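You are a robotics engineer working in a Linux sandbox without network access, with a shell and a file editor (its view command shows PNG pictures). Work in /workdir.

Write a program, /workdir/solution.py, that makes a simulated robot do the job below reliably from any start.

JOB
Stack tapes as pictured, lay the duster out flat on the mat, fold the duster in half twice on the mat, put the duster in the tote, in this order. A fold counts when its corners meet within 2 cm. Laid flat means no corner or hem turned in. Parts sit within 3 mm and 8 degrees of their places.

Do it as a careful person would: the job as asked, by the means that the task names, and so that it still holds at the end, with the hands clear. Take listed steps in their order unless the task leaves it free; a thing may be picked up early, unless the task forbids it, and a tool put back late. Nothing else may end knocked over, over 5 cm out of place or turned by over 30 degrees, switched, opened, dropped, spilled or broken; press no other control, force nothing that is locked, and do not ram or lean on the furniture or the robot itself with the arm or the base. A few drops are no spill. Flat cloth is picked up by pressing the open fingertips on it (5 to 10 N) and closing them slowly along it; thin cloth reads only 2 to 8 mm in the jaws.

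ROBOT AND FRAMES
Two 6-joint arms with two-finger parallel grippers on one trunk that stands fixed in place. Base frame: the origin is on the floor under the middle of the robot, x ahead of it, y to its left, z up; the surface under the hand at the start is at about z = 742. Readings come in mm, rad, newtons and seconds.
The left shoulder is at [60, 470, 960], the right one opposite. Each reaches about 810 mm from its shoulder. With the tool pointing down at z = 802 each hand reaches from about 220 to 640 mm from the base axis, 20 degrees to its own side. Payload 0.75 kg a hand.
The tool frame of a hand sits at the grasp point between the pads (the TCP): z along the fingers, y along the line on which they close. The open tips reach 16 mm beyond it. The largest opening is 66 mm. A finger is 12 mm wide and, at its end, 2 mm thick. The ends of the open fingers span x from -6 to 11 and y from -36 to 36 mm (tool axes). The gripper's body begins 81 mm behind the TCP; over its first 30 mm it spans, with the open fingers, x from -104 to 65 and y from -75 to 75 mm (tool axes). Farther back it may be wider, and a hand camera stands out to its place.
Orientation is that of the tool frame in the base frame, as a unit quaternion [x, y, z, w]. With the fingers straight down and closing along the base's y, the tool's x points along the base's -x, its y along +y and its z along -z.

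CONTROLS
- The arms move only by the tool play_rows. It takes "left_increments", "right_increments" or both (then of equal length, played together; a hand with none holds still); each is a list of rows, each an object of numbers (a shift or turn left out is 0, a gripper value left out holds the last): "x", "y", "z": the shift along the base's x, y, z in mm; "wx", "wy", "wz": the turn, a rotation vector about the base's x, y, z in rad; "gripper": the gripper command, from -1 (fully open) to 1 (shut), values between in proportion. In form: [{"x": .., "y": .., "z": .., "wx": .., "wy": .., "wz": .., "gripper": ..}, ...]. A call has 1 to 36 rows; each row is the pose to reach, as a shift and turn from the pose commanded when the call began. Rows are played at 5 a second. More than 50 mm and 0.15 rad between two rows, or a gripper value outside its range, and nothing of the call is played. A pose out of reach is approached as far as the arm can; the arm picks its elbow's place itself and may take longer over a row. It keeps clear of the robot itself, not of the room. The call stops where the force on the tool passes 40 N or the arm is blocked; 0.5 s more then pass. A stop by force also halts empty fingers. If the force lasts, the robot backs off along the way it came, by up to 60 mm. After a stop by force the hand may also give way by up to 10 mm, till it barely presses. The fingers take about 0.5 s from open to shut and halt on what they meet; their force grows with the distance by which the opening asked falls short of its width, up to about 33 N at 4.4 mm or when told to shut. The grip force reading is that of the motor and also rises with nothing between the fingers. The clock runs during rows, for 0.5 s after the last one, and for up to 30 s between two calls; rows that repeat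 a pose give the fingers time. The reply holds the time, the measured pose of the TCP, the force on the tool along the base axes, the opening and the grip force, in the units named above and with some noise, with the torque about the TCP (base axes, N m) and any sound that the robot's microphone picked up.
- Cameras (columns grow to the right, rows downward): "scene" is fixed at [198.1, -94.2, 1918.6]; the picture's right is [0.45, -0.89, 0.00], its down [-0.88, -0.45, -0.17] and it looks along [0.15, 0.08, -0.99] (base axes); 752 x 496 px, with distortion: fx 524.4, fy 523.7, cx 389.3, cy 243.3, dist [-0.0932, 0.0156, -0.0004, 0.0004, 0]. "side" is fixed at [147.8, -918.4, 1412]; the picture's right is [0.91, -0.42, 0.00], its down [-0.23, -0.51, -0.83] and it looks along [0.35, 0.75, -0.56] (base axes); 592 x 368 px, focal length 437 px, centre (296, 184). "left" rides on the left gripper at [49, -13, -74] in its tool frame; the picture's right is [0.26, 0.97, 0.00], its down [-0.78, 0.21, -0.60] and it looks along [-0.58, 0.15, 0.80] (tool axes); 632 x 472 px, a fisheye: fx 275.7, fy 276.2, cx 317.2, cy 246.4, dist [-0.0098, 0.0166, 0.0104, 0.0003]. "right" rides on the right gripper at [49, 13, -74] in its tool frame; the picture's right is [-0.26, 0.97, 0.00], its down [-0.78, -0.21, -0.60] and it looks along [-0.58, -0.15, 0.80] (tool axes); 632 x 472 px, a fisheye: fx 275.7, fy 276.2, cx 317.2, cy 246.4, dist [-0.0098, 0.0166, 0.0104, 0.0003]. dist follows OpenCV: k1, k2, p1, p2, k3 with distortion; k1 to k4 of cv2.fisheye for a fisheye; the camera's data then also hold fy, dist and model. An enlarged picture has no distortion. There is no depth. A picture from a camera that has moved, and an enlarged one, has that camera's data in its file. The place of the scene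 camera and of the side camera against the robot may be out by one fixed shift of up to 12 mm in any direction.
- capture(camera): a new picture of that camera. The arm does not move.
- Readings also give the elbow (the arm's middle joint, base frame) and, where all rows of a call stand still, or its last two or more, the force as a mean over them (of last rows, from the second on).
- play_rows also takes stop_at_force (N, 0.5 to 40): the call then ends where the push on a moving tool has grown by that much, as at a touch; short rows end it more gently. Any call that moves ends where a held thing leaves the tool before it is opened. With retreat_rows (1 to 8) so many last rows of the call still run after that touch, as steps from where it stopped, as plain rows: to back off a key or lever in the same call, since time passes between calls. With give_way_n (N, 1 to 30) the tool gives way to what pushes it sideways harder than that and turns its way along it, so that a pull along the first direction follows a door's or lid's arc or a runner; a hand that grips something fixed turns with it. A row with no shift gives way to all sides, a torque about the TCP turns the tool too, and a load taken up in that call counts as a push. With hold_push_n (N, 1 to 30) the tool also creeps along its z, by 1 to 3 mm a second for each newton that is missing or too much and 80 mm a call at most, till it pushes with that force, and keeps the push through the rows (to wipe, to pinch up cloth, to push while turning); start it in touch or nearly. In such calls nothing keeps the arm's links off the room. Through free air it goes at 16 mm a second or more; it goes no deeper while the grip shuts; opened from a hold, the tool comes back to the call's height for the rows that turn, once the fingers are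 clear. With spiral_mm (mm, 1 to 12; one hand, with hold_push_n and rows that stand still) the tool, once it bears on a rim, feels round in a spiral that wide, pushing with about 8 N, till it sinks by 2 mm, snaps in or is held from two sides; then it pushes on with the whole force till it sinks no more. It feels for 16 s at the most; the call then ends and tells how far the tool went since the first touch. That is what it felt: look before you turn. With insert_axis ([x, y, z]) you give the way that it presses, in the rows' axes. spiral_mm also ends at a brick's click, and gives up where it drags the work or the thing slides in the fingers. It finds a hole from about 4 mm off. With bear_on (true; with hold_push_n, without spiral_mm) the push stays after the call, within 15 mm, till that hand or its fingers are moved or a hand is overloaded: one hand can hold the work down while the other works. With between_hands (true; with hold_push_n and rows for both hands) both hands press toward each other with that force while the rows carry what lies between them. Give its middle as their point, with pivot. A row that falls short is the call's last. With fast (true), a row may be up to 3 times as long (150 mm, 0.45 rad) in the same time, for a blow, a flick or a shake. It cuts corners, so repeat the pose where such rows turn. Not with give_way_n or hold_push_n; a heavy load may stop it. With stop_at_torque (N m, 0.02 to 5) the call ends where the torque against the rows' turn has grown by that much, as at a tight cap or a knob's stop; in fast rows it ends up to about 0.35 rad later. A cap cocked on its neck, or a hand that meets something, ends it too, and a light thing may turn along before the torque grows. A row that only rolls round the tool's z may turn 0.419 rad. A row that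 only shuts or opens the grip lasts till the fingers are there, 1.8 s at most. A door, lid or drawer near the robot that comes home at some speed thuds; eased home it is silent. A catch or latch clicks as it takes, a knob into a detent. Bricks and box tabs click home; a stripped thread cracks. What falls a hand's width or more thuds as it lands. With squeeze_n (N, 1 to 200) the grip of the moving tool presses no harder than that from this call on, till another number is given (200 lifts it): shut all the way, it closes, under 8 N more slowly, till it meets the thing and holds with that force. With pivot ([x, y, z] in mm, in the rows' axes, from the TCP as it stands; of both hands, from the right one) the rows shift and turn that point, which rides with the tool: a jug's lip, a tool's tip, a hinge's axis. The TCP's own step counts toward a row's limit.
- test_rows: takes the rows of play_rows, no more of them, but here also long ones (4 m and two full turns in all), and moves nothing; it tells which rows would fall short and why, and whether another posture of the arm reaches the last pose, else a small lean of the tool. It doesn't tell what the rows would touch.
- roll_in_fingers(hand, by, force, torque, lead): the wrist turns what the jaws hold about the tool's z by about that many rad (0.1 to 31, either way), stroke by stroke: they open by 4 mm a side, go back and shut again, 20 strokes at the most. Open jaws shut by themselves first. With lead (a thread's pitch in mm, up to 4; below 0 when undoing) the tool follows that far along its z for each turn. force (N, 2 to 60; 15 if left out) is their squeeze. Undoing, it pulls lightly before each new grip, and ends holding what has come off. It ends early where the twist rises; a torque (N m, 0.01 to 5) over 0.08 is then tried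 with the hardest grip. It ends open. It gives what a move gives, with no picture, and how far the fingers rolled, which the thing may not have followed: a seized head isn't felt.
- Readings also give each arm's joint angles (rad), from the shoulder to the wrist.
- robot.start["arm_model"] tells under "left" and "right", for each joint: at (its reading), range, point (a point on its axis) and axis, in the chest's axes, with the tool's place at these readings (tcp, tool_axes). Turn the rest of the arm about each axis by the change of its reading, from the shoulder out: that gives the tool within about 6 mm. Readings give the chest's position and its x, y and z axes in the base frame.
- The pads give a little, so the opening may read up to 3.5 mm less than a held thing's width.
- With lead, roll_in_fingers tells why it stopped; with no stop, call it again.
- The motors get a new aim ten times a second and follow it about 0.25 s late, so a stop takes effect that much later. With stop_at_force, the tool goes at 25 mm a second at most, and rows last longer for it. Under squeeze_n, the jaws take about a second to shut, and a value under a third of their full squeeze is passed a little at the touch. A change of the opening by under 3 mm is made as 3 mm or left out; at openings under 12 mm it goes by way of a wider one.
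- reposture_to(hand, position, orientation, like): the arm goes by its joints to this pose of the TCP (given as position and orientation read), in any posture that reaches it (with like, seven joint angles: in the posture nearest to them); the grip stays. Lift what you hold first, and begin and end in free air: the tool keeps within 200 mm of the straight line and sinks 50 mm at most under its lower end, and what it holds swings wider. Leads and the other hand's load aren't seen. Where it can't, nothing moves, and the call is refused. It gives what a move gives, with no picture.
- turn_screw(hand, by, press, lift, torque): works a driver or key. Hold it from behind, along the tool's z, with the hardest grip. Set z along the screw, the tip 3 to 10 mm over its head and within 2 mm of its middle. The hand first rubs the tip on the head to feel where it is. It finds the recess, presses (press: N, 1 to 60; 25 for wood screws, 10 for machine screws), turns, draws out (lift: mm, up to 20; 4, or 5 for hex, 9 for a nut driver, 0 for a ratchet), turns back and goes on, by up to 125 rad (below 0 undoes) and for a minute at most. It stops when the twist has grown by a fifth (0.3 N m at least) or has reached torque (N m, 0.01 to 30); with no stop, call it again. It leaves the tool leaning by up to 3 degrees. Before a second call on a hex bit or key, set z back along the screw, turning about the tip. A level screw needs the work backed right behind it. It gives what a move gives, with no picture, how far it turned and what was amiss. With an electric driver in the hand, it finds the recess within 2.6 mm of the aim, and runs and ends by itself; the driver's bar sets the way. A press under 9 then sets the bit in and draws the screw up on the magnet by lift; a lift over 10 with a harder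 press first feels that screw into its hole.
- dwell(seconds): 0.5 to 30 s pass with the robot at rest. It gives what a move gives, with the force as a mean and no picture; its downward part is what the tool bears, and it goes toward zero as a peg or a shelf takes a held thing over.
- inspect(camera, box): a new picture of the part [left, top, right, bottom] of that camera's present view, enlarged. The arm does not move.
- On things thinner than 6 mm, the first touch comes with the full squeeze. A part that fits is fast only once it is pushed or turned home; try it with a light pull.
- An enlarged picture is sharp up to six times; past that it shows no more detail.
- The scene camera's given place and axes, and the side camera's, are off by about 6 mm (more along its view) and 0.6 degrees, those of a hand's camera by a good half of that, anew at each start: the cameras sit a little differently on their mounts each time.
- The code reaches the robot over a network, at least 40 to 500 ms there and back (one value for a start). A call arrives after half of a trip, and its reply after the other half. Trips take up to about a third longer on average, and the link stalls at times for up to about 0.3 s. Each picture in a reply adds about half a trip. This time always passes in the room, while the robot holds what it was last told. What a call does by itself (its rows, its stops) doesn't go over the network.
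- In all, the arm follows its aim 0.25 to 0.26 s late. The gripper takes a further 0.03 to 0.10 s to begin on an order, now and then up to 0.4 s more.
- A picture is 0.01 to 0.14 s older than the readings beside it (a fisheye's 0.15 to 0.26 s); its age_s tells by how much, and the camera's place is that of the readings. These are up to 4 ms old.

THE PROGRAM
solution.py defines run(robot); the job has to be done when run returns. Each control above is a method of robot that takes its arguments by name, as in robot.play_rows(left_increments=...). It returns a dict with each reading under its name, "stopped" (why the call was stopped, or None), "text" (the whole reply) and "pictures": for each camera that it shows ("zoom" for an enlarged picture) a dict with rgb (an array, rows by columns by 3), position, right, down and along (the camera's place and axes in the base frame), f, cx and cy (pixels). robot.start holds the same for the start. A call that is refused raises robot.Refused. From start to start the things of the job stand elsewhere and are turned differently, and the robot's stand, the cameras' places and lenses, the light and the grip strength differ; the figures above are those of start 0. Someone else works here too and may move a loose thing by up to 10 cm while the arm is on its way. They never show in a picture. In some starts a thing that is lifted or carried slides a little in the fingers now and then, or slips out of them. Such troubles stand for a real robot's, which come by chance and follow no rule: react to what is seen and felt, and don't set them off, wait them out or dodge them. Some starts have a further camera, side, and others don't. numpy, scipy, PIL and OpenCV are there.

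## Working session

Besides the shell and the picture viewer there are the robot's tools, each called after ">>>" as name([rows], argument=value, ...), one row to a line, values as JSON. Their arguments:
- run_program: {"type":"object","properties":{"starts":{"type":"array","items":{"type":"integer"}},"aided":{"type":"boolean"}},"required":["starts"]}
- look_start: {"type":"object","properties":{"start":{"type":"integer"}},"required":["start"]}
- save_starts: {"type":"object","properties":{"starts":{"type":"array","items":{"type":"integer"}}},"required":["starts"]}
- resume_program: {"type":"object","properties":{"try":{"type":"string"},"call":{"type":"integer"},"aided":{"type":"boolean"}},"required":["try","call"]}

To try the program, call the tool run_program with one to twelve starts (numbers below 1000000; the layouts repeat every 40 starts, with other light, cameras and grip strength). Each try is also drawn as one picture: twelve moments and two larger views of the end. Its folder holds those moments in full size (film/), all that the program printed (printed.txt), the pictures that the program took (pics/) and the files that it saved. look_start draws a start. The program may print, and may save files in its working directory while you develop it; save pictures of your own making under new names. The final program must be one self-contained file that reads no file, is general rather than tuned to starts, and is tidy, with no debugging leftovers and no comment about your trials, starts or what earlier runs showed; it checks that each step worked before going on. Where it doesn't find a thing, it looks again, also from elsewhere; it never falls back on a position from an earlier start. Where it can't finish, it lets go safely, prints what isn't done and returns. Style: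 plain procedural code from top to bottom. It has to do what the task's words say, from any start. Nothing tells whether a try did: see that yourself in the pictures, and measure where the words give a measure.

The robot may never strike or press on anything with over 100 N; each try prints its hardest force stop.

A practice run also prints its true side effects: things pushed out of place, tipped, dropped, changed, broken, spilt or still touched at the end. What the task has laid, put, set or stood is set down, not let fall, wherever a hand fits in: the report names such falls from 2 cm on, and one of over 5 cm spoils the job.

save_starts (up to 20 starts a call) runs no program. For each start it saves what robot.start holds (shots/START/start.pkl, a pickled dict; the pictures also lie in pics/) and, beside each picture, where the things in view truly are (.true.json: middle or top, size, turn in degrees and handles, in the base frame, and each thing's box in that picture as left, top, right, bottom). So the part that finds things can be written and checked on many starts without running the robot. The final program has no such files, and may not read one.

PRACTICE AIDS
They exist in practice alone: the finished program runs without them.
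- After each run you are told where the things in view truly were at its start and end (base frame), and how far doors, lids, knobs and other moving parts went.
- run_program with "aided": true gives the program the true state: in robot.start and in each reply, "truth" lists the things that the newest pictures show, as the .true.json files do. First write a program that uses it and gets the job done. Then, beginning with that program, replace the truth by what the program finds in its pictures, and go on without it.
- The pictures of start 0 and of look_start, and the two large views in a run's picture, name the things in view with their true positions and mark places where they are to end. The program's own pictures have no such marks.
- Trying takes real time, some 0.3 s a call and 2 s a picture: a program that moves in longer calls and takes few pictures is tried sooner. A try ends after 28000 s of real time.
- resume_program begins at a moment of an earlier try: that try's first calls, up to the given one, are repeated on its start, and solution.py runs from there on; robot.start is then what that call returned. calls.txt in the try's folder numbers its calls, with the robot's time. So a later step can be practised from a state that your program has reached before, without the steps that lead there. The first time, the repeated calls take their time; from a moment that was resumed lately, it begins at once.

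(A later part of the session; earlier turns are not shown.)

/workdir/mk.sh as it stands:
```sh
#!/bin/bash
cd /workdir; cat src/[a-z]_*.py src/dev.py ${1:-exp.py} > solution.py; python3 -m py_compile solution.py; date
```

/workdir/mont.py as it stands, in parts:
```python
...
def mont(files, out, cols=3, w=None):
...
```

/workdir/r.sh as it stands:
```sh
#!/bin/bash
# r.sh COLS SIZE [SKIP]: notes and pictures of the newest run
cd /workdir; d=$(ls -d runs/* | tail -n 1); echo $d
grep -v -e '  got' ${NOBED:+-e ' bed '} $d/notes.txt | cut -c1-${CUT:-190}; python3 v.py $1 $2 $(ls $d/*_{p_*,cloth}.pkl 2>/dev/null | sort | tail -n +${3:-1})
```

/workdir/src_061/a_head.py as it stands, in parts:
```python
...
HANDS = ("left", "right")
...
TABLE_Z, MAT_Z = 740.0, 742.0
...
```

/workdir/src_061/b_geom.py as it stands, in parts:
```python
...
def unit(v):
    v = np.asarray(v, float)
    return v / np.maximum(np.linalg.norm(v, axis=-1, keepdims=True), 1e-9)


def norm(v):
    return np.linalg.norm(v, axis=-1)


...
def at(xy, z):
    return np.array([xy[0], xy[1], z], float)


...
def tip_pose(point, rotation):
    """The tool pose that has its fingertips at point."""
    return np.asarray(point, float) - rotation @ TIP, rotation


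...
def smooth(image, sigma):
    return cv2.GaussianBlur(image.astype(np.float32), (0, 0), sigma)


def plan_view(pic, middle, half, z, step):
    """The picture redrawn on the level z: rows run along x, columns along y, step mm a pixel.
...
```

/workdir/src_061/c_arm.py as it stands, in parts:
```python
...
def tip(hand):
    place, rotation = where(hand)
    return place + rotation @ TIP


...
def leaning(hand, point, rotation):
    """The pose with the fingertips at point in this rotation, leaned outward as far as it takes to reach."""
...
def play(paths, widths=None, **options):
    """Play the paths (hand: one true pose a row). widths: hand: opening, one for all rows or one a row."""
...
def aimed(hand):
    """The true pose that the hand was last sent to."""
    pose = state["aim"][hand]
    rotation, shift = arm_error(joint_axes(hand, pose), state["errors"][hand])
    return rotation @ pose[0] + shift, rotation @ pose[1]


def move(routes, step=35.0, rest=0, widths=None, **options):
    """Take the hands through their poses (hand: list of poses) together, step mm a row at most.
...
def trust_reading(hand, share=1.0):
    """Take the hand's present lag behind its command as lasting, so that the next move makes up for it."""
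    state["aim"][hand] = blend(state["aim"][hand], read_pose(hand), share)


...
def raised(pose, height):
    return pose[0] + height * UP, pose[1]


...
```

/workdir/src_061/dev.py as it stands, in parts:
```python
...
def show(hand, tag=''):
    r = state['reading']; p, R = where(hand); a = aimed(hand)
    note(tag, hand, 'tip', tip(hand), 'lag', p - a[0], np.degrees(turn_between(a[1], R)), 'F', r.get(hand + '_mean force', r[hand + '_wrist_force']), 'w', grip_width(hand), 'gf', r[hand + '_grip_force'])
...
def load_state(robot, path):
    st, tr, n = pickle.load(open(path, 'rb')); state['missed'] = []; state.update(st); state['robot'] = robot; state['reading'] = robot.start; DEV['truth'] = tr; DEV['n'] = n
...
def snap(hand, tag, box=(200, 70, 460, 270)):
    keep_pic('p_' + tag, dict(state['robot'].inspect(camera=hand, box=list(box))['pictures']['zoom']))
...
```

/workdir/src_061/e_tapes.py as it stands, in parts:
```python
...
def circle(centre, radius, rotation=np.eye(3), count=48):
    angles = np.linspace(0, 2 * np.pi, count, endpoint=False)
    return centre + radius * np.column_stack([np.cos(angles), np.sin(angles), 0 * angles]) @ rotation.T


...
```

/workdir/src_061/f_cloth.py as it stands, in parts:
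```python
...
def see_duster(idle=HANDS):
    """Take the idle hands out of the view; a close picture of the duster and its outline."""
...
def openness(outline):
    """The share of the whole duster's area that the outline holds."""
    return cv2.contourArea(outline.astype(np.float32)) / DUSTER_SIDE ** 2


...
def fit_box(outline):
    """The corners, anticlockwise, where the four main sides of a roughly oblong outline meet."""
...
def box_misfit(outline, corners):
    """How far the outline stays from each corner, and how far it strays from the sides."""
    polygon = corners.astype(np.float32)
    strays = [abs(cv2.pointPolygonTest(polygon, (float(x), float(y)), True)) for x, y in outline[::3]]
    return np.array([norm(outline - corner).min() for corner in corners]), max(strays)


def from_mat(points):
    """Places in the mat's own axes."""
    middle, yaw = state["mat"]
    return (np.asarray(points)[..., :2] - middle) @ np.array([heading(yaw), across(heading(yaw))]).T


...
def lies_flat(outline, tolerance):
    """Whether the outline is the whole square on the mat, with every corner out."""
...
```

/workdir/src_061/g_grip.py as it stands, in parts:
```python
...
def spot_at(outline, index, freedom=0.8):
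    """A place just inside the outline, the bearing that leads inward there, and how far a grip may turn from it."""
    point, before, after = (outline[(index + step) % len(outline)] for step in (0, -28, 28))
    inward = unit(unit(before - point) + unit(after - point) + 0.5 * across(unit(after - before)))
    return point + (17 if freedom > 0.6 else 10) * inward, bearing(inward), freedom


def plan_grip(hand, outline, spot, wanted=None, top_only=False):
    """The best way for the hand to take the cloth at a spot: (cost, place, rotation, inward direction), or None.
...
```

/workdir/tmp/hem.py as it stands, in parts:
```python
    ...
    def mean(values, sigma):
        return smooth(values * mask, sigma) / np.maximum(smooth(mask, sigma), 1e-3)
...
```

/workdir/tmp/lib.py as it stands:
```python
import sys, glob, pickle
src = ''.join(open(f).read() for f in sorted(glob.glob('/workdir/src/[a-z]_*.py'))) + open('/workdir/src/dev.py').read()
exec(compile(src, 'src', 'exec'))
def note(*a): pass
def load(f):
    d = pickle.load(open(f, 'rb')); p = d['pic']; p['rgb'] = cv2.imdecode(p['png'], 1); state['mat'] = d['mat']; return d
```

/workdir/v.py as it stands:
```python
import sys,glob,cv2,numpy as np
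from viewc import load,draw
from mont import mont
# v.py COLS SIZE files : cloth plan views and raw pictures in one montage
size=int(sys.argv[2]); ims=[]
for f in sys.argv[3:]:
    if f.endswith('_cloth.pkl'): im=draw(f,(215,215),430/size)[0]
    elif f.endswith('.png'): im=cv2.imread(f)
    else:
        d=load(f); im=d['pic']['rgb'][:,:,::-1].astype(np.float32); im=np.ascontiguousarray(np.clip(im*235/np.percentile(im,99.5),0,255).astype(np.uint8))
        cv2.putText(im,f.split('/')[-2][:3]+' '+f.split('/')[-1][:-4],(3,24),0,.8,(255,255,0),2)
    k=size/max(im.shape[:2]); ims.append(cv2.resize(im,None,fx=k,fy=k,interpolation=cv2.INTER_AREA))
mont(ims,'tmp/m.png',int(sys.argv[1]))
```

View /workdir/tmp/m.png

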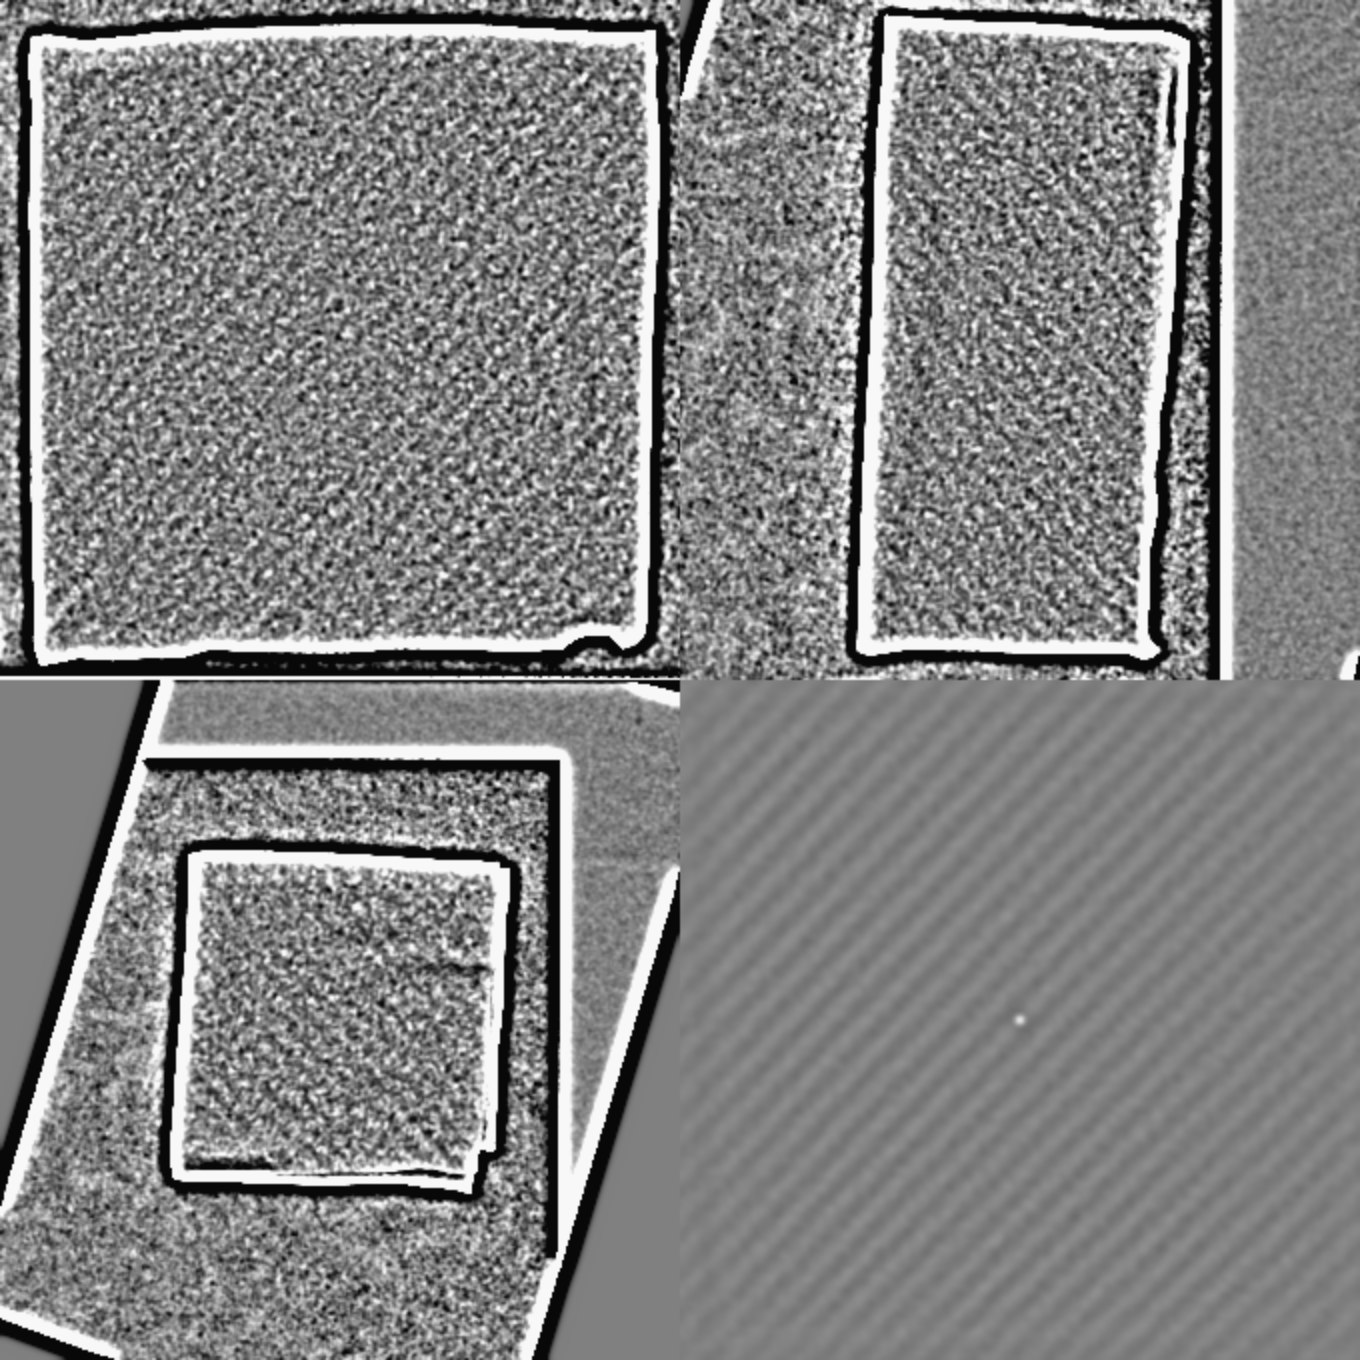

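```bash
cd /workdir && cat > tmp/tex.py <<'E'
exec(open('/workdir/tmp/lib.py').read())
def weave(pic, middle, half, z=MAT_Z + 2, step=1.0):
    c, o = plan_view(pic, middle, half, z, step / 2)
    g = np.log(np.maximum(c[..., :2].sum(2), 0) + 5)
    g = cv2.resize(smooth(g, 1.0), None, fx=0.5, fy=0.5, interpolation=cv2.INTER_AREA)
    return np.clip(g - smooth(g, 2.2), -0.03, 0.03), o
def match(a, b, p, r=16):
    best = []
    for flip in (1, -1):
        for ang in np.arange(0, 360, 3):
            M = cv2.getRotationMatrix2D((0, 0), ang, 1); M[:, 0] *= flip
            M[:, 2] = np.array(p) - M[:, :2] @ (r, r)
            t = cv2.warpAffine(b, M, (2 * r + 1, 2 * r + 1), flags=cv2.WARP_INVERSE_MAP | cv2.INTER_LINEAR)
            s = cv2.matchTemplate(a, t, cv2.TM_CCOEFF_NORMED); k = np.unravel_index(s.argmax(), s.shape)
            best.append((round(float(s.max()), 2), flip, int(ang), int(k[0] + r), int(k[1] + r)))
    best.sort(reverse=True); return best[0], next(x for x in best if abs(x[3] - best[0][3]) + abs(x[4] - best[0][4]) > 10)[0]
for st, ns in ((4, (284, 317, 374)), (5, (323, 357, 415)), (10, (305, 338, 394)), (1, (259, 292, 349))):
    d = load('/workdir/runs/061_start%d/%d_cloth.pkl' % (st, ns[0]))
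    a, oa = weave(d['pic'], d['outline'].mean(0), 170)
    for n in ns[1:]:
        e = load('/workdir/runs/061_start%d/%d_cloth.pkl' % (st, n)); b = weave(e['pic'], e['outline'].mean(0), 170, MAT_Z + 5)[0]
        print(st, n, [match(a, b, p) for p in ((170, 170), (210, 130), (210, 210))])
E
python3 tmp/tex.py
```

```text
4 317 [((0.82, 1, 267, 92, 174), 0.31), ((0.8, 1, 267, 55, 131), 0.34), ((0.72, 1, 267, 50, 213), 0.3)]
4 374 [((0.53, 1, 90, 255, 95), 0.32), ((0.58, 1, 87, 290, 137), 0.33), ((0.48, 1, 93, 301, 50), 0.35)]
5 357 [((0.78, 1, 264, 88, 173), 0.33), ((0.8, 1, 264, 51, 129), 0.32), ((0.76, 1, 264, 44, 208), 0.31)]
5 415 [((0.61, 1, 138, 33, 20), 0.6), ((0.55, 1, 138, 117, 16), 0.55), ((0.38, -1, 168, 165, 20), 0.37)]
10 338 [((0.55, 1, 270, 86, 172), 0.3), ((0.53, 1, 267, 47, 130), 0.33), ((0.61, 1, 270, 45, 212), 0.34)]
10 394 [((0.48, 1, 225, 17, 33), 0.47), ((0.54, 1, 240, 314, 59), 0.53), ((0.33, 1, 3, 81, 267), 0.32)]
1 292 [((0.62, 1, 270, 89, 176), 0.32), ((0.71, 1, 270, 50, 135), 0.3), ((0.69, 1, 270, 50, 217), 0.31)]
1 349 [((0.57, 1, 138, 243, 22), 0.54), ((0.51, 1, 348, 16, 87), 0.49), ((0.32, 1, 183, 131, 227), 0.3)]
```

```bash
cd /workdir && cat > tmp/corn.py <<'E'
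exec(open('/workdir/tmp/lib.py').read())
sys.path.insert(0, '/workdir'); from mont import mont
ims = []; lo = float(sys.argv[1])
for f in sys.argv[2:]:
    d = load(f); o = d['outline']
    if openness(o) < 0.92: continue
    c = fit_box(o); gaps, stray = box_misfit(o, c)
    for k in range(4):
        t = d['corners'][norm(d['corners'][:, :2] - c[k]).argmin()]
        err = norm(t[:2] - c[k])
        if max(err, gaps[k]) > lo and err < 60:
            mid = c[k] + 35 * unit(c.mean(0) - c[k])
            im, org = plan_view(d['pic'], mid, 45, MAT_Z + 2, 0.5)
            im = np.ascontiguousarray(np.clip(im[..., ::-1] * 240 / np.percentile(im, 99.5), 0, 255).astype(np.uint8))
            for p, col in ((t[:2], (0, 0, 255)), (c[k], (255, 255, 0))):
                cv2.circle(im, tuple(int(v) for v in ((p - org) / 0.5)[::-1]), 3, col, -1)
            im = np.ascontiguousarray(im[::-1, ::-1])
            cv2.putText(im, '%s %s g%.0f z%.0f' % (f.split('/')[-2][9:], f.split('/')[-1][:3], gaps[k], t[2] - 743), (2, 14), 0, .45, (255, 255, 255), 1)
            ims.append(im)
print(len(ims)); mont(ims[:60], '/workdir/tmp/m.png', 10)
E
python3 tmp/corn.py 9 runs/061_*/*_cloth.pkl
```

```text
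44
```

View /workdir/tmp/m.png

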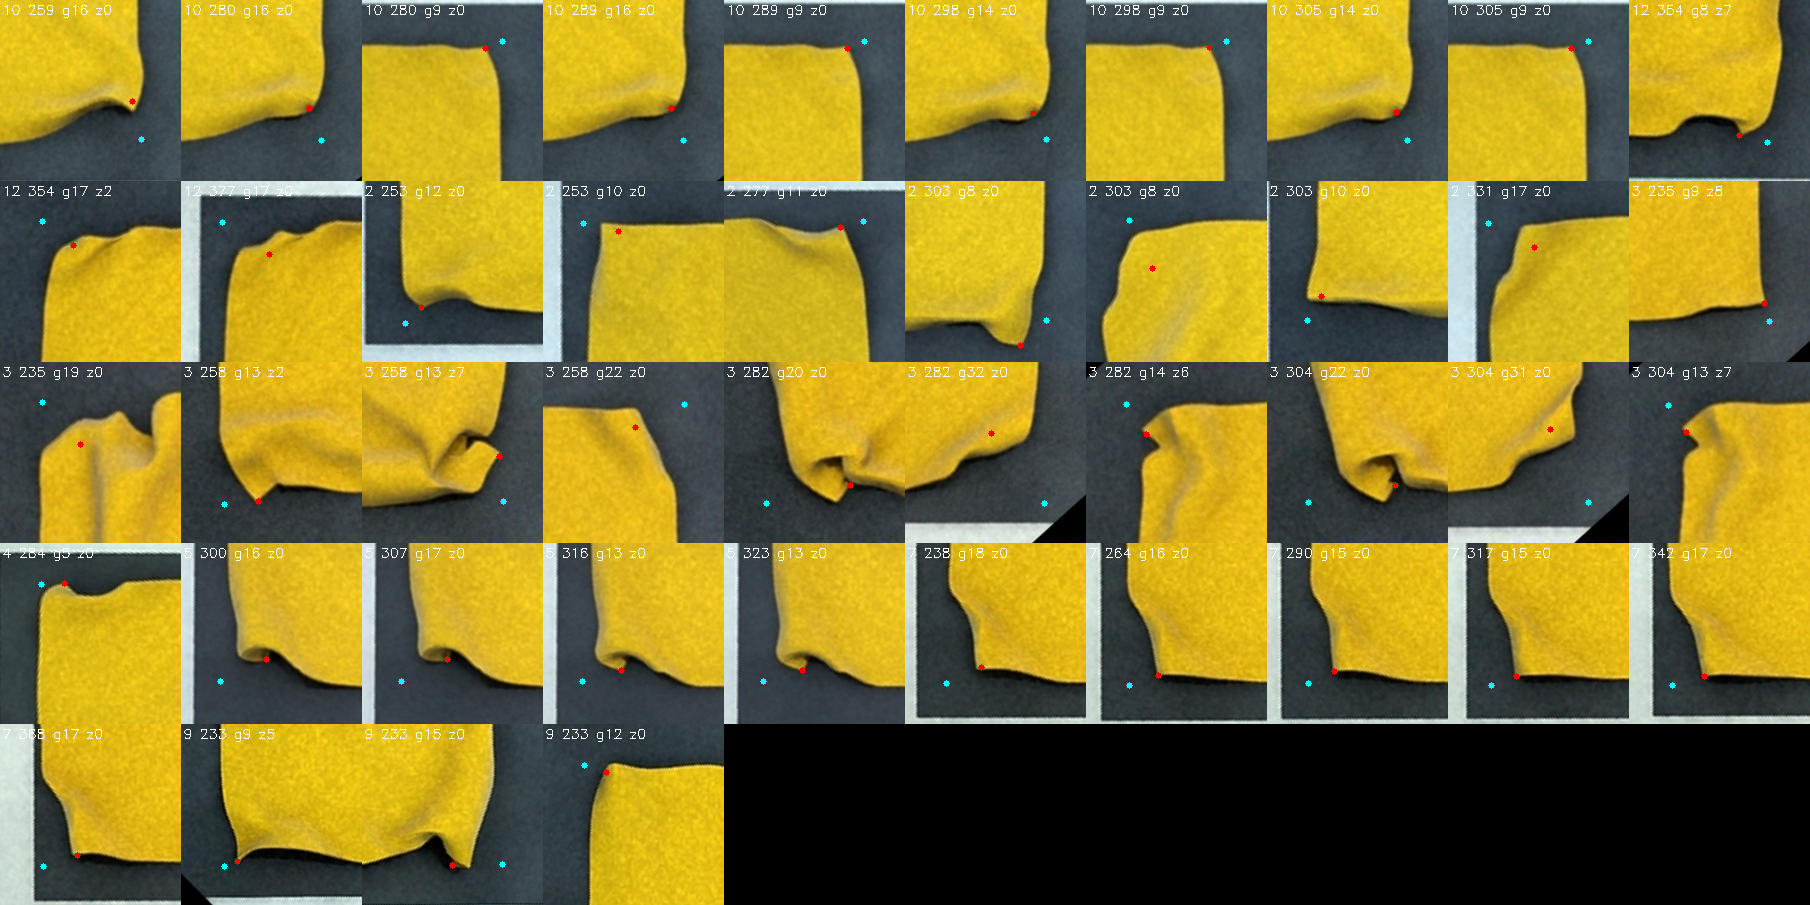

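```bash
cd /workdir && cat > exp.py <<'E'
def dents(outline):
    corners = fit_box(outline)
    polygon = corners.astype(np.float32)
    depth = np.array([cv2.pointPolygonTest(polygon, (float(x), float(y)), True) for x, y in outline])
    for corner in corners:
        k = norm(outline - corner).argmin()
        depth[k] = max(depth[k], 0.8 * norm(outline[k] - corner))
    return depth
def pat(hand, plan, draw, back):
    _, place, rotation, way = plan
    pose = lambda d, h: tip_pose(at(place + d * way, MAT_Z + h), rotation)
    move({hand: [leaning(hand, at(place - 90 * rotation[:2, 2], MAT_Z + 150), rotation), leaning(hand, at(place - 8 * way, MAT_Z + 50), rotation)]}, rest=1, widths={hand: 0})
    trust_reading(hand)
    move({hand: [pose(-8, 24)]}, 12)
    trust_reading(hand)
    snap(hand, 'a', (190, 110, 450, 310))
    move({hand: [pose(-6, 14), pose(4, 2)]}, 6)
    z = tip(hand)[2] - MAT_Z
    show(hand, 'down %s' % (tip(hand)[:2] - place))
    play({hand: [pose(d, z) for d in np.r_[4, 4, 4, np.linspace(4, draw, 6), draw]]}, hold_push_n=3, insert_axis=[0, 0, -1])
    show(hand, 'in %s' % ((tip(hand)[:2] - place) @ way)); snap(hand, 'b', (190, 110, 450, 310))
    z = tip(hand)[2] - MAT_Z
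    play({hand: [pose(d, z) for d in np.r_[np.linspace((tip(hand)[:2] - place) @ way, -back, 8), -back]]}, hold_push_n=3, insert_axis=[0, 0, -1])
    show(hand, 'out %s' % ((tip(hand)[:2] - place) @ way)); snap(hand, 'c', (190, 110, 450, 310))
    move({hand: [raised(aimed(hand), 50)]}, 15)
    snap(hand, 'd', (190, 110, 450, 310))
@guarded
def run(robot):
    load_state(robot, '/workdir/runs/061_start3/304_state.pkl'); o = pickle.load(open('/workdir/runs/061_start3/304_cloth.pkl', 'rb'))['outline']
    for k in range(7):
        lies_flat(o, 9)
        depth = dents(o); i = depth.argmax()
        plans = {h: plan_grip(h, o, spot_at(o, i, 0.3)) for h in HANDS}
        hand = min((h for h in HANDS if plans[h]), key=lambda h: plans[h][0])
        note('PAT', hand, from_mat(o[i]), 'depth %.0f' % depth[i], 'way', plans[hand][3])
        pat(hand, plans[hand], 10 + 1.5 * depth[i], 4)
        o = see_duster()[1]
    lies_flat(o, 9)
E
./mk.sh
```

```text
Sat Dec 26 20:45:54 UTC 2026
```

>>> resume_program(try="061_start3", call=304, aided=true)

```text
start 3: the program ran to its end; ended at 700 s after 91 calls; force stops 6, the hardest at 56 N; side effects: none; picture: runs/066_start3/film.png
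truly, at the start (base frame, mm): black tape roll middle [424.0, 278.0, 749.0], turned 124.0 degrees; red tape roll middle [339.0, 471.0, 749.0], turned -166.0 degrees; green tape roll middle [475.0, 504.0, 749.0], turned 110.0 degrees; yellow tape roll middle [316.0, 306.0, 749.0], turned 169.0 degrees; duster middle [578.0, 340.0, 758.0], its own corners [[629.0, 381.0, 741.0], [667.0, 300.0, 755.0], [513.0, 340.0, 741.0], [504.0, 439.0, 741.0]], 25% lying open; mat top [468.0, 32.0, 742.0], turned -90.0 degrees; tote top [513.0, -303.0, 744.0], turned -90.0 degrees; tote middle [468.0, -303.0, 782.0], turned -90.0 degrees
truly, at the end (base frame, mm): black tape roll middle [351.0, -303.0, 753.0], turned 63.0 degrees; red tape roll middle [353.0, -302.0, 772.0], turned 105.0 degrees; green tape roll middle [353.0, -304.0, 791.0], turned 16.0 degrees; yellow tape roll middle [352.0, -303.0, 810.0], turned 105.0 degrees; duster middle [461.0, 32.0, 745.0], its own corners [[619.0, -117.0, 752.0], [599.0, 182.0, 750.0], [319.0, 137.0, 743.0], [369.0, -78.0, 743.0]], 90% lying open; mat top [468.0, 32.0, 742.0], turned -90.0 degrees; tote top [513.0, -303.0, 744.0], turned -90.0 degrees; wire hank middle [345.0, -781.0, 753.0], turned 90.0 degrees; wire hank middle [433.0, -824.0, 753.0], turned 90.0 degrees; wire hank middle [331.0, -868.0, 753.0], turned 90.0 degrees; tote middle [468.0, -303.0, 782.0], turned -90.0 degrees; wire hank middle [438.0, -923.0, 753.0], turned 90.0 degrees
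```

```bash
cd /workdir; NOBED=1 ./r.sh 10 190 | grep -v "cloth open" | sed -e 's/ lag.*F \[/ F [/' | cut -c1-150
```

```text
runs/066_start3
[304 574s 498r] flat? open 0.944 sides [312.3 322.9 310.9 302.5] gaps [21.7 31.4  3.3 12.9] stray 23.0 at [[-158.0, 148.0], [-168.0, -164.0], [155.0, 
[304 574s 498r] PAT right [-139.4 -150. ] depth 25 way [0.6 0.8]
[308 582s 503r] down [-1.4 -2.4] right tip [ 339.  -112.9  745.6] F [-10.8, -13.6, 18.5] w 0.0 gf 25.6
[309 584s 507r] in 43.4803948934134 right tip [367.5 -76.5 746.2] F [-6.9, -8.9, 6.2] w 0.0 gf 25.4
[311 587s 510r] out 5.714294323142675 right tip [ 344.7 -106.6  744. ] F [8.1, 9.2, 3.4] w 0.0 gf 26.3
[317 592s 516r] flat? open 0.903 sides [299.4 330.3 318.3 294.6] gaps [17.3 61.8  9.4 13.1] stray 52.1 at [[-150.0, 148.0], [-175.0, -151.0], [155.0, 
[317 592s 516r] PAT right [-118.   -99.7] depth 52 way [-0.5 -0.9]
[321 601s 520r] down [-3.3 -1.5] right tip [342.9 -86.2 743.9] F [0.5, 0.8, 5.1] w 0.0 gf 25.8
[322 603s 521r] in 83.84104998049601 right tip [ 300.8 -155.3  743.9] F [5.4, 7.8, 0.5] w 0.0 gf 25.5
[324 603s 523r] stopped: stopped in row 5 (right hand): the force on the tool passed its limit at 55 N (the readings are from after the stop); the com
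[324 605s 523r] out 84.82863874315997 right tip [ 301.2 -156.7  744. ] F [2.2, 0.2, 6.3] w 0.0 gf 0.0
[330 610s 528r] flat? open 0.903 sides [299.6 329.5 318.4 295.7] gaps [17.4 61.8  9.  13.6] stray 52.5 at [[-151.0, 147.0], [-174.0, -151.0], [155.0, 
[330 610s 528r] PAT right [-117.1  -99.9] depth 53 way [-0.5 -0.9]
[334 618s 532r] down [-2.3 -2. ] right tip [345.1 -87.  743.9] F [2.4, 3.1, 9.5] w 0.0 gf 25.1
[335 621s 534r] in 84.28751476618734 right tip [ 303.1 -156.8  743.7] F [5.3, 8.8, 2.1] w 0.0 gf 24.9
[337 621s 535r] stopped: stopped in row 5 (right hand): the force on the tool passed its limit at 56 N (the readings are from after the stop); the com
[337 623s 535r] out 87.6545192966994 right tip [ 306.3 -162.5  742.1] F [-0.2, -1.8, 10.2] w 0.0 gf 0.1
[343 628s 541r] flat? open 0.903 sides [298.  330.8 319.  294.1] gaps [16.6 61.4  9.7 13.8] stray 51.2 at [[-149.0, 147.0], [-176.0, -149.0], [155.0, 
[343 628s 541r] PAT right [-118.9  -99.6] depth 51 way [-0.5 -0.9]
[347 636s 545r] down [-3.8 -2.4] right tip [341.6 -86.9 743.7] F [3.3, 3.1, 7.8] w 0.0 gf 25.6
[348 639s 546r] in 81.95418134751799 right tip [ 300.7 -153.4  743.8] F [5.9, 10.1, 2.1] w 0.0 gf 25.2
[350 639s 548r] stopped: stopped in row 5 (right hand): the force on the tool passed its limit at 52 N (the readings are from after the stop); the com
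[350 640s 548r] out 82.62378372463313 right tip [ 301.3 -154.5  744.1] F [1.7, 2.5, 5.4] w 0.0 gf 0.0
[356 646s 553r] flat? open 0.903 sides [299.5 330.5 317.9 294.5] gaps [17.6 62.1  9.3 13.3] stray 52.2 at [[-150.0, 148.0], [-175.0, -151.0], [155.0, 
[356 646s 553r] PAT right [-118.4  -99.7] depth 52 way [-0.5 -0.9]
[360 654s 557r] down [-3.  -1.9] right tip [342.8 -86.5 743.7] F [2.5, 3.8, 9.8] w 0.0 gf 22.7
[361 656s 558r] in 80.93589829459395 right tip [ 301.6 -152.6  743.7] F [5.9, 10.5, 3.3] w 0.0 gf 23.1
[363 656s 560r] stopped: stopped in row 5 (right hand): the force on the tool passed its limit at 48 N (the readings are from after the stop); the com
[363 658s 560r] out 82.29361437989762 right tip [ 301.2 -153.9  744.4] F [0.6, 1.0, 1.0] w 0.0 gf 0.0
[369 663s 566r] flat? open 0.903 sides [299.  330.6 318.8 294.5] gaps [16.8 62.   9.3 13.6] stray 52.3 at [[-150.0, 147.0], [-175.0, -151.0], [155.0, 
[369 663s 566r] PAT right [-118.1  -99.7] depth 52 way [-0.5 -0.9]
[373 672s 570r] down [-2.3 -3.3] right tip [343.9 -88.  744.8] F [1.0, 1.9, 2.0] w 0.0 gf 25.7
[374 674s 571r] in 81.49108918410292 right tip [ 302.4 -153.5  743.8] F [6.3, 9.5, 2.4] w 0.0 gf 25.9
[376 674s 572r] stopped: stopped in row 5 (right hand): the force on the tool passed its limit at 50 N (the readings are from after the stop); the com
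[376 676s 572r] out 83.38626346222709 right tip [ 301.9 -155.4  744. ] F [0.8, 0.7, 5.6] w 0.0 gf 25.3
[382 681s 578r] flat? open 0.903 sides [298.5 329.8 319.1 295.4] gaps [17.1 61.2  9.5 13.6] stray 52.0 at [[-150.0, 147.0], [-174.0, -150.0], [155.0, 
[382 681s 578r] PAT right [-118.1  -99.7] depth 52 way [-0.5 -0.9]
[386 689s 582r] down [-2.5 -2.2] right tip [343.7 -86.9 744.1] F [0.6, 0.7, 2.7] w 0.0 gf 25.7
[387 692s 583r] in 81.60570188025471 right tip [ 302.  -153.4  743.9] F [6.1, 9.6, 2.2] w 0.0 gf 25.7
[389 692s 585r] stopped: stopped in row 5 (right hand): the force on the tool passed its limit at 52 N (the readings are from after the stop); the com
[389 694s 585r] out 83.1354081005983 right tip [ 302.1 -155.3  744. ] F [1.4, 0.4, 6.2] w 0.0 gf 0.0
[395 699s 590r] flat? open 0.903 sides [299.3 329.5 318.3 295.7] gaps [17.7 61.4  9.3 13.3] stray 51.9 at [[-151.0, 148.0], [-174.0, -151.0], [155.0, 
```

View /workdir/tmp/m.png

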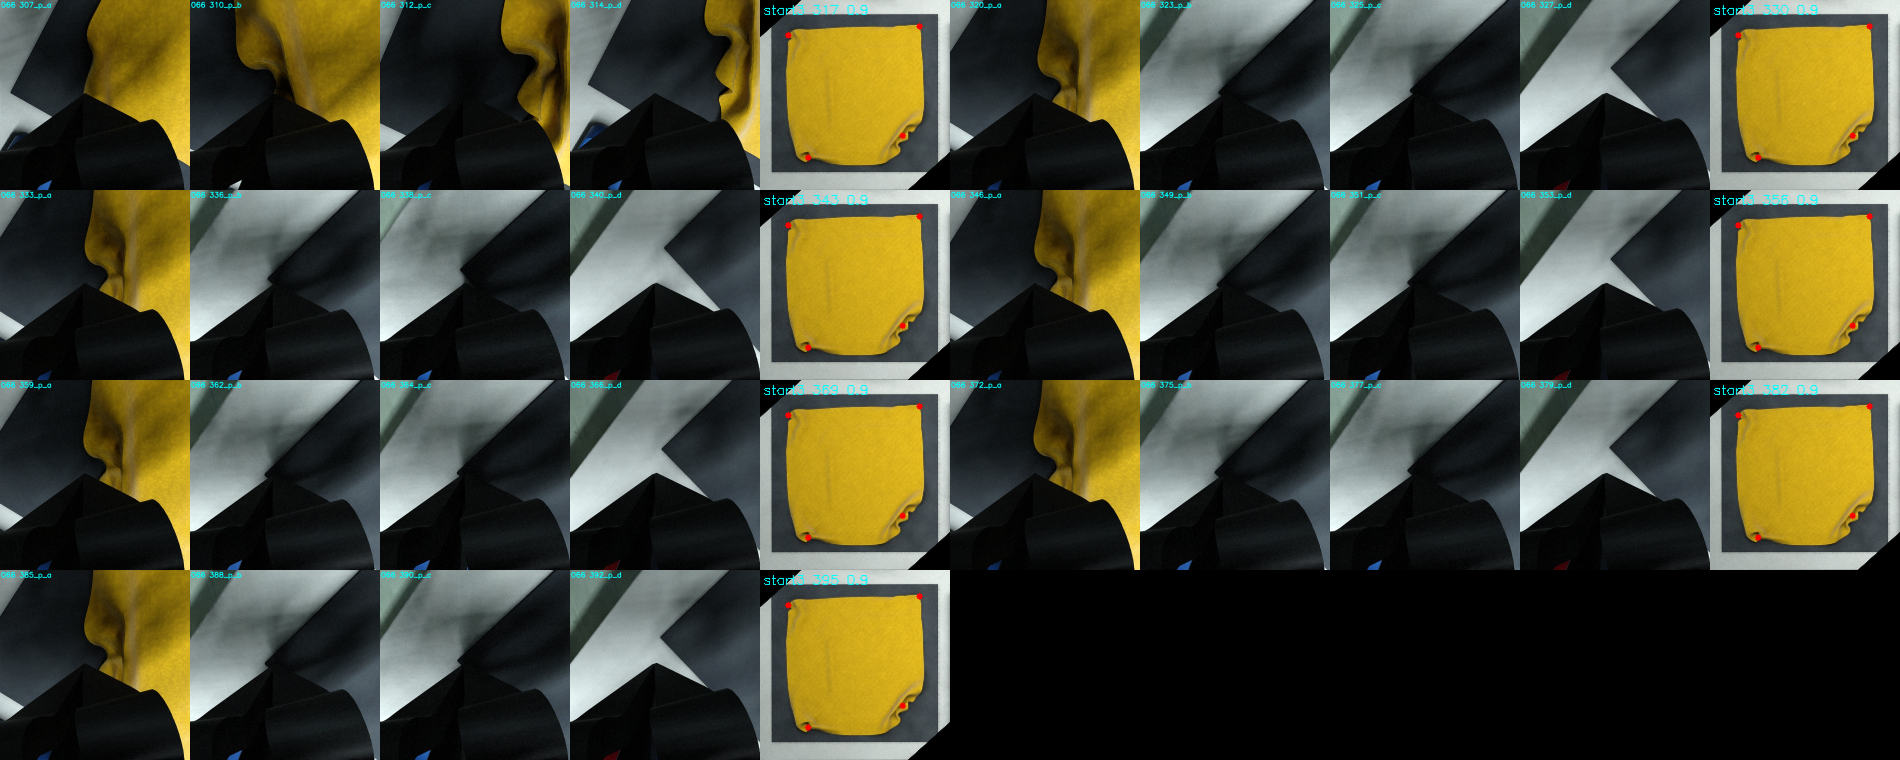

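```bash
cd /workdir && cat > tmp/leaf.py <<'E'
exec(open('/workdir/tmp/lib.py').read())
for dd in sorted(glob.glob('/workdir/runs/%s_*' % sys.argv[1])):
    last = None; out = []
    for f in sorted(glob.glob(dd + '/*_cloth.pkl')):
        t = pickle.load(open(f, 'rb'))['truth']
        k = [n for n in t if 'leaf' in n]
        if k and t[k[0]] != last: last = t[k[0]]; out.append((f[-13:-10], {a: b for a, b in last.items() if a not in ('name', 'box')}))
    print(dd[-8:], t['mat']['top'] if 't' in dir() else '', out)
E
python3 tmp/leaf.py 061 | cut -c1-600; python3 v.py 4 450 runs/061_start12/film/0[0-9]* runs/061_start12/film/1*
```

```text
1_start0 [418.0, -118.0, 742.0] [('180', {'centre': [774.0, -32.0, 873.0], 'size': [420.0, 193.0, 265.0], 'yaw': -94.0, 'tilt': 0, 'foot_top_z': [740.0, 1005.0]})]
1_start1 [468.0, -68.0, 742.0] [('192', {'centre': [857.0, -125.0, 873.0], 'size': [420.0, 193.0, 265.0], 'yaw': -84.0, 'tilt': 0, 'foot_top_z': [740.0, 1005.0]})]
_start10 [468.0, -18.0, 742.0] [('167', {'centre': [809.0, -46.0, 873.0], 'size': [420.0, 193.0, 265.0], 'yaw': -90.0, 'tilt': 0, 'foot_top_z': [740.0, 1005.0]})]
_start12 [468.0, -68.0, 742.0] [('179', {'centre': [829.0, -16.0, 873.0], 'size': [420.0, 193.0, 265.0], 'yaw': -77.0, 'tilt': 0, 'foot_top_z': [740.0, 1005.0]})]
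_start17 [518.0, 82.0, 742.0] [('279', {'centre': [892.0, 24.0, 873.0], 'size': [420.0, 193.0, 265.0], 'yaw': -95.0, 'tilt': 0, 'foot_top_z': [740.0, 1005.0]})]
1_start2 [468.0, -68.0, 742.0] [('179', {'centre': [797.0, -116.0, 873.0], 'size': [420.0, 193.0, 265.0], 'yaw': -80.0, 'tilt': 0, 'foot_top_z': [740.0, 1005.0]})]
1_start3 [468.0, 32.0, 742.0] [('166', {'centre': [820.0, 127.0, 873.0], 'size': [420.0, 193.0, 265.0], 'yaw': -101.0, 'tilt': 0, 'foot_top_z': [740.0, 1005.0]})]
1_start4 [468.0, -18.0, 742.0] [('167', {'centre': [816.0, 36.0, 873.0], 'size': [420.0, 193.0, 265.0], 'yaw': -86.0, 'tilt': 0, 'foot_top_z': [740.0, 1005.0]})]
1_start5 [468.0, -68.0, 742.0] [('169', {'centre': [763.0, -217.0, 873.0], 'size': [420.0, 193.0, 265.0], 'yaw': -96.0, 'tilt': 0, 'foot_top_z': [740.0, 1005.0]})]
1_start6 [468.0, -68.0, 742.0] []
1_start7 [468.0, -18.0, 742.0] [('167', {'centre': [795.0, -13.0, 873.0], 'size': [420.0, 193.0, 265.0], 'yaw': -92.0, 'tilt': 0, 'foot_top_z': [740.0, 1005.0]})]
1_start9 [468.0, -68.0, 742.0] [('166', {'centre': [792.0, -180.0, 873.0], 'size': [420.0, 193.0, 265.0], 'yaw': -88.0, 'tilt': 0, 'foot_top_z': [740.0, 1005.0]})]
```

```bash
cd /workdir && cat runs/061_start12/printed.txt | head -20; ls runs/061_start12/pics | head -5; ls shots | head -30 | tr '\n' ' '; python3 - <<'E'
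import json,glob
for s in (9,12,5):
    for f in glob.glob('/workdir/shots/%d/pics/*scene.true.json'%s):
        for t in json.load(open(f)) if isinstance(json.load(open(f)),list) else json.load(open(f))['things']:
            if 'leaf' in t['name']: print(s,t)
E
```

```text
EXC Unfinished('the duster could not be laid flat') (1472, 'lay_flat')
000_left.json
000_left.png
000_right.json
000_right.png
000_scene.json
0 1 10 11 12 13 14 15 16 17 18 19 2 3 4 5 6 7 8 9 
```

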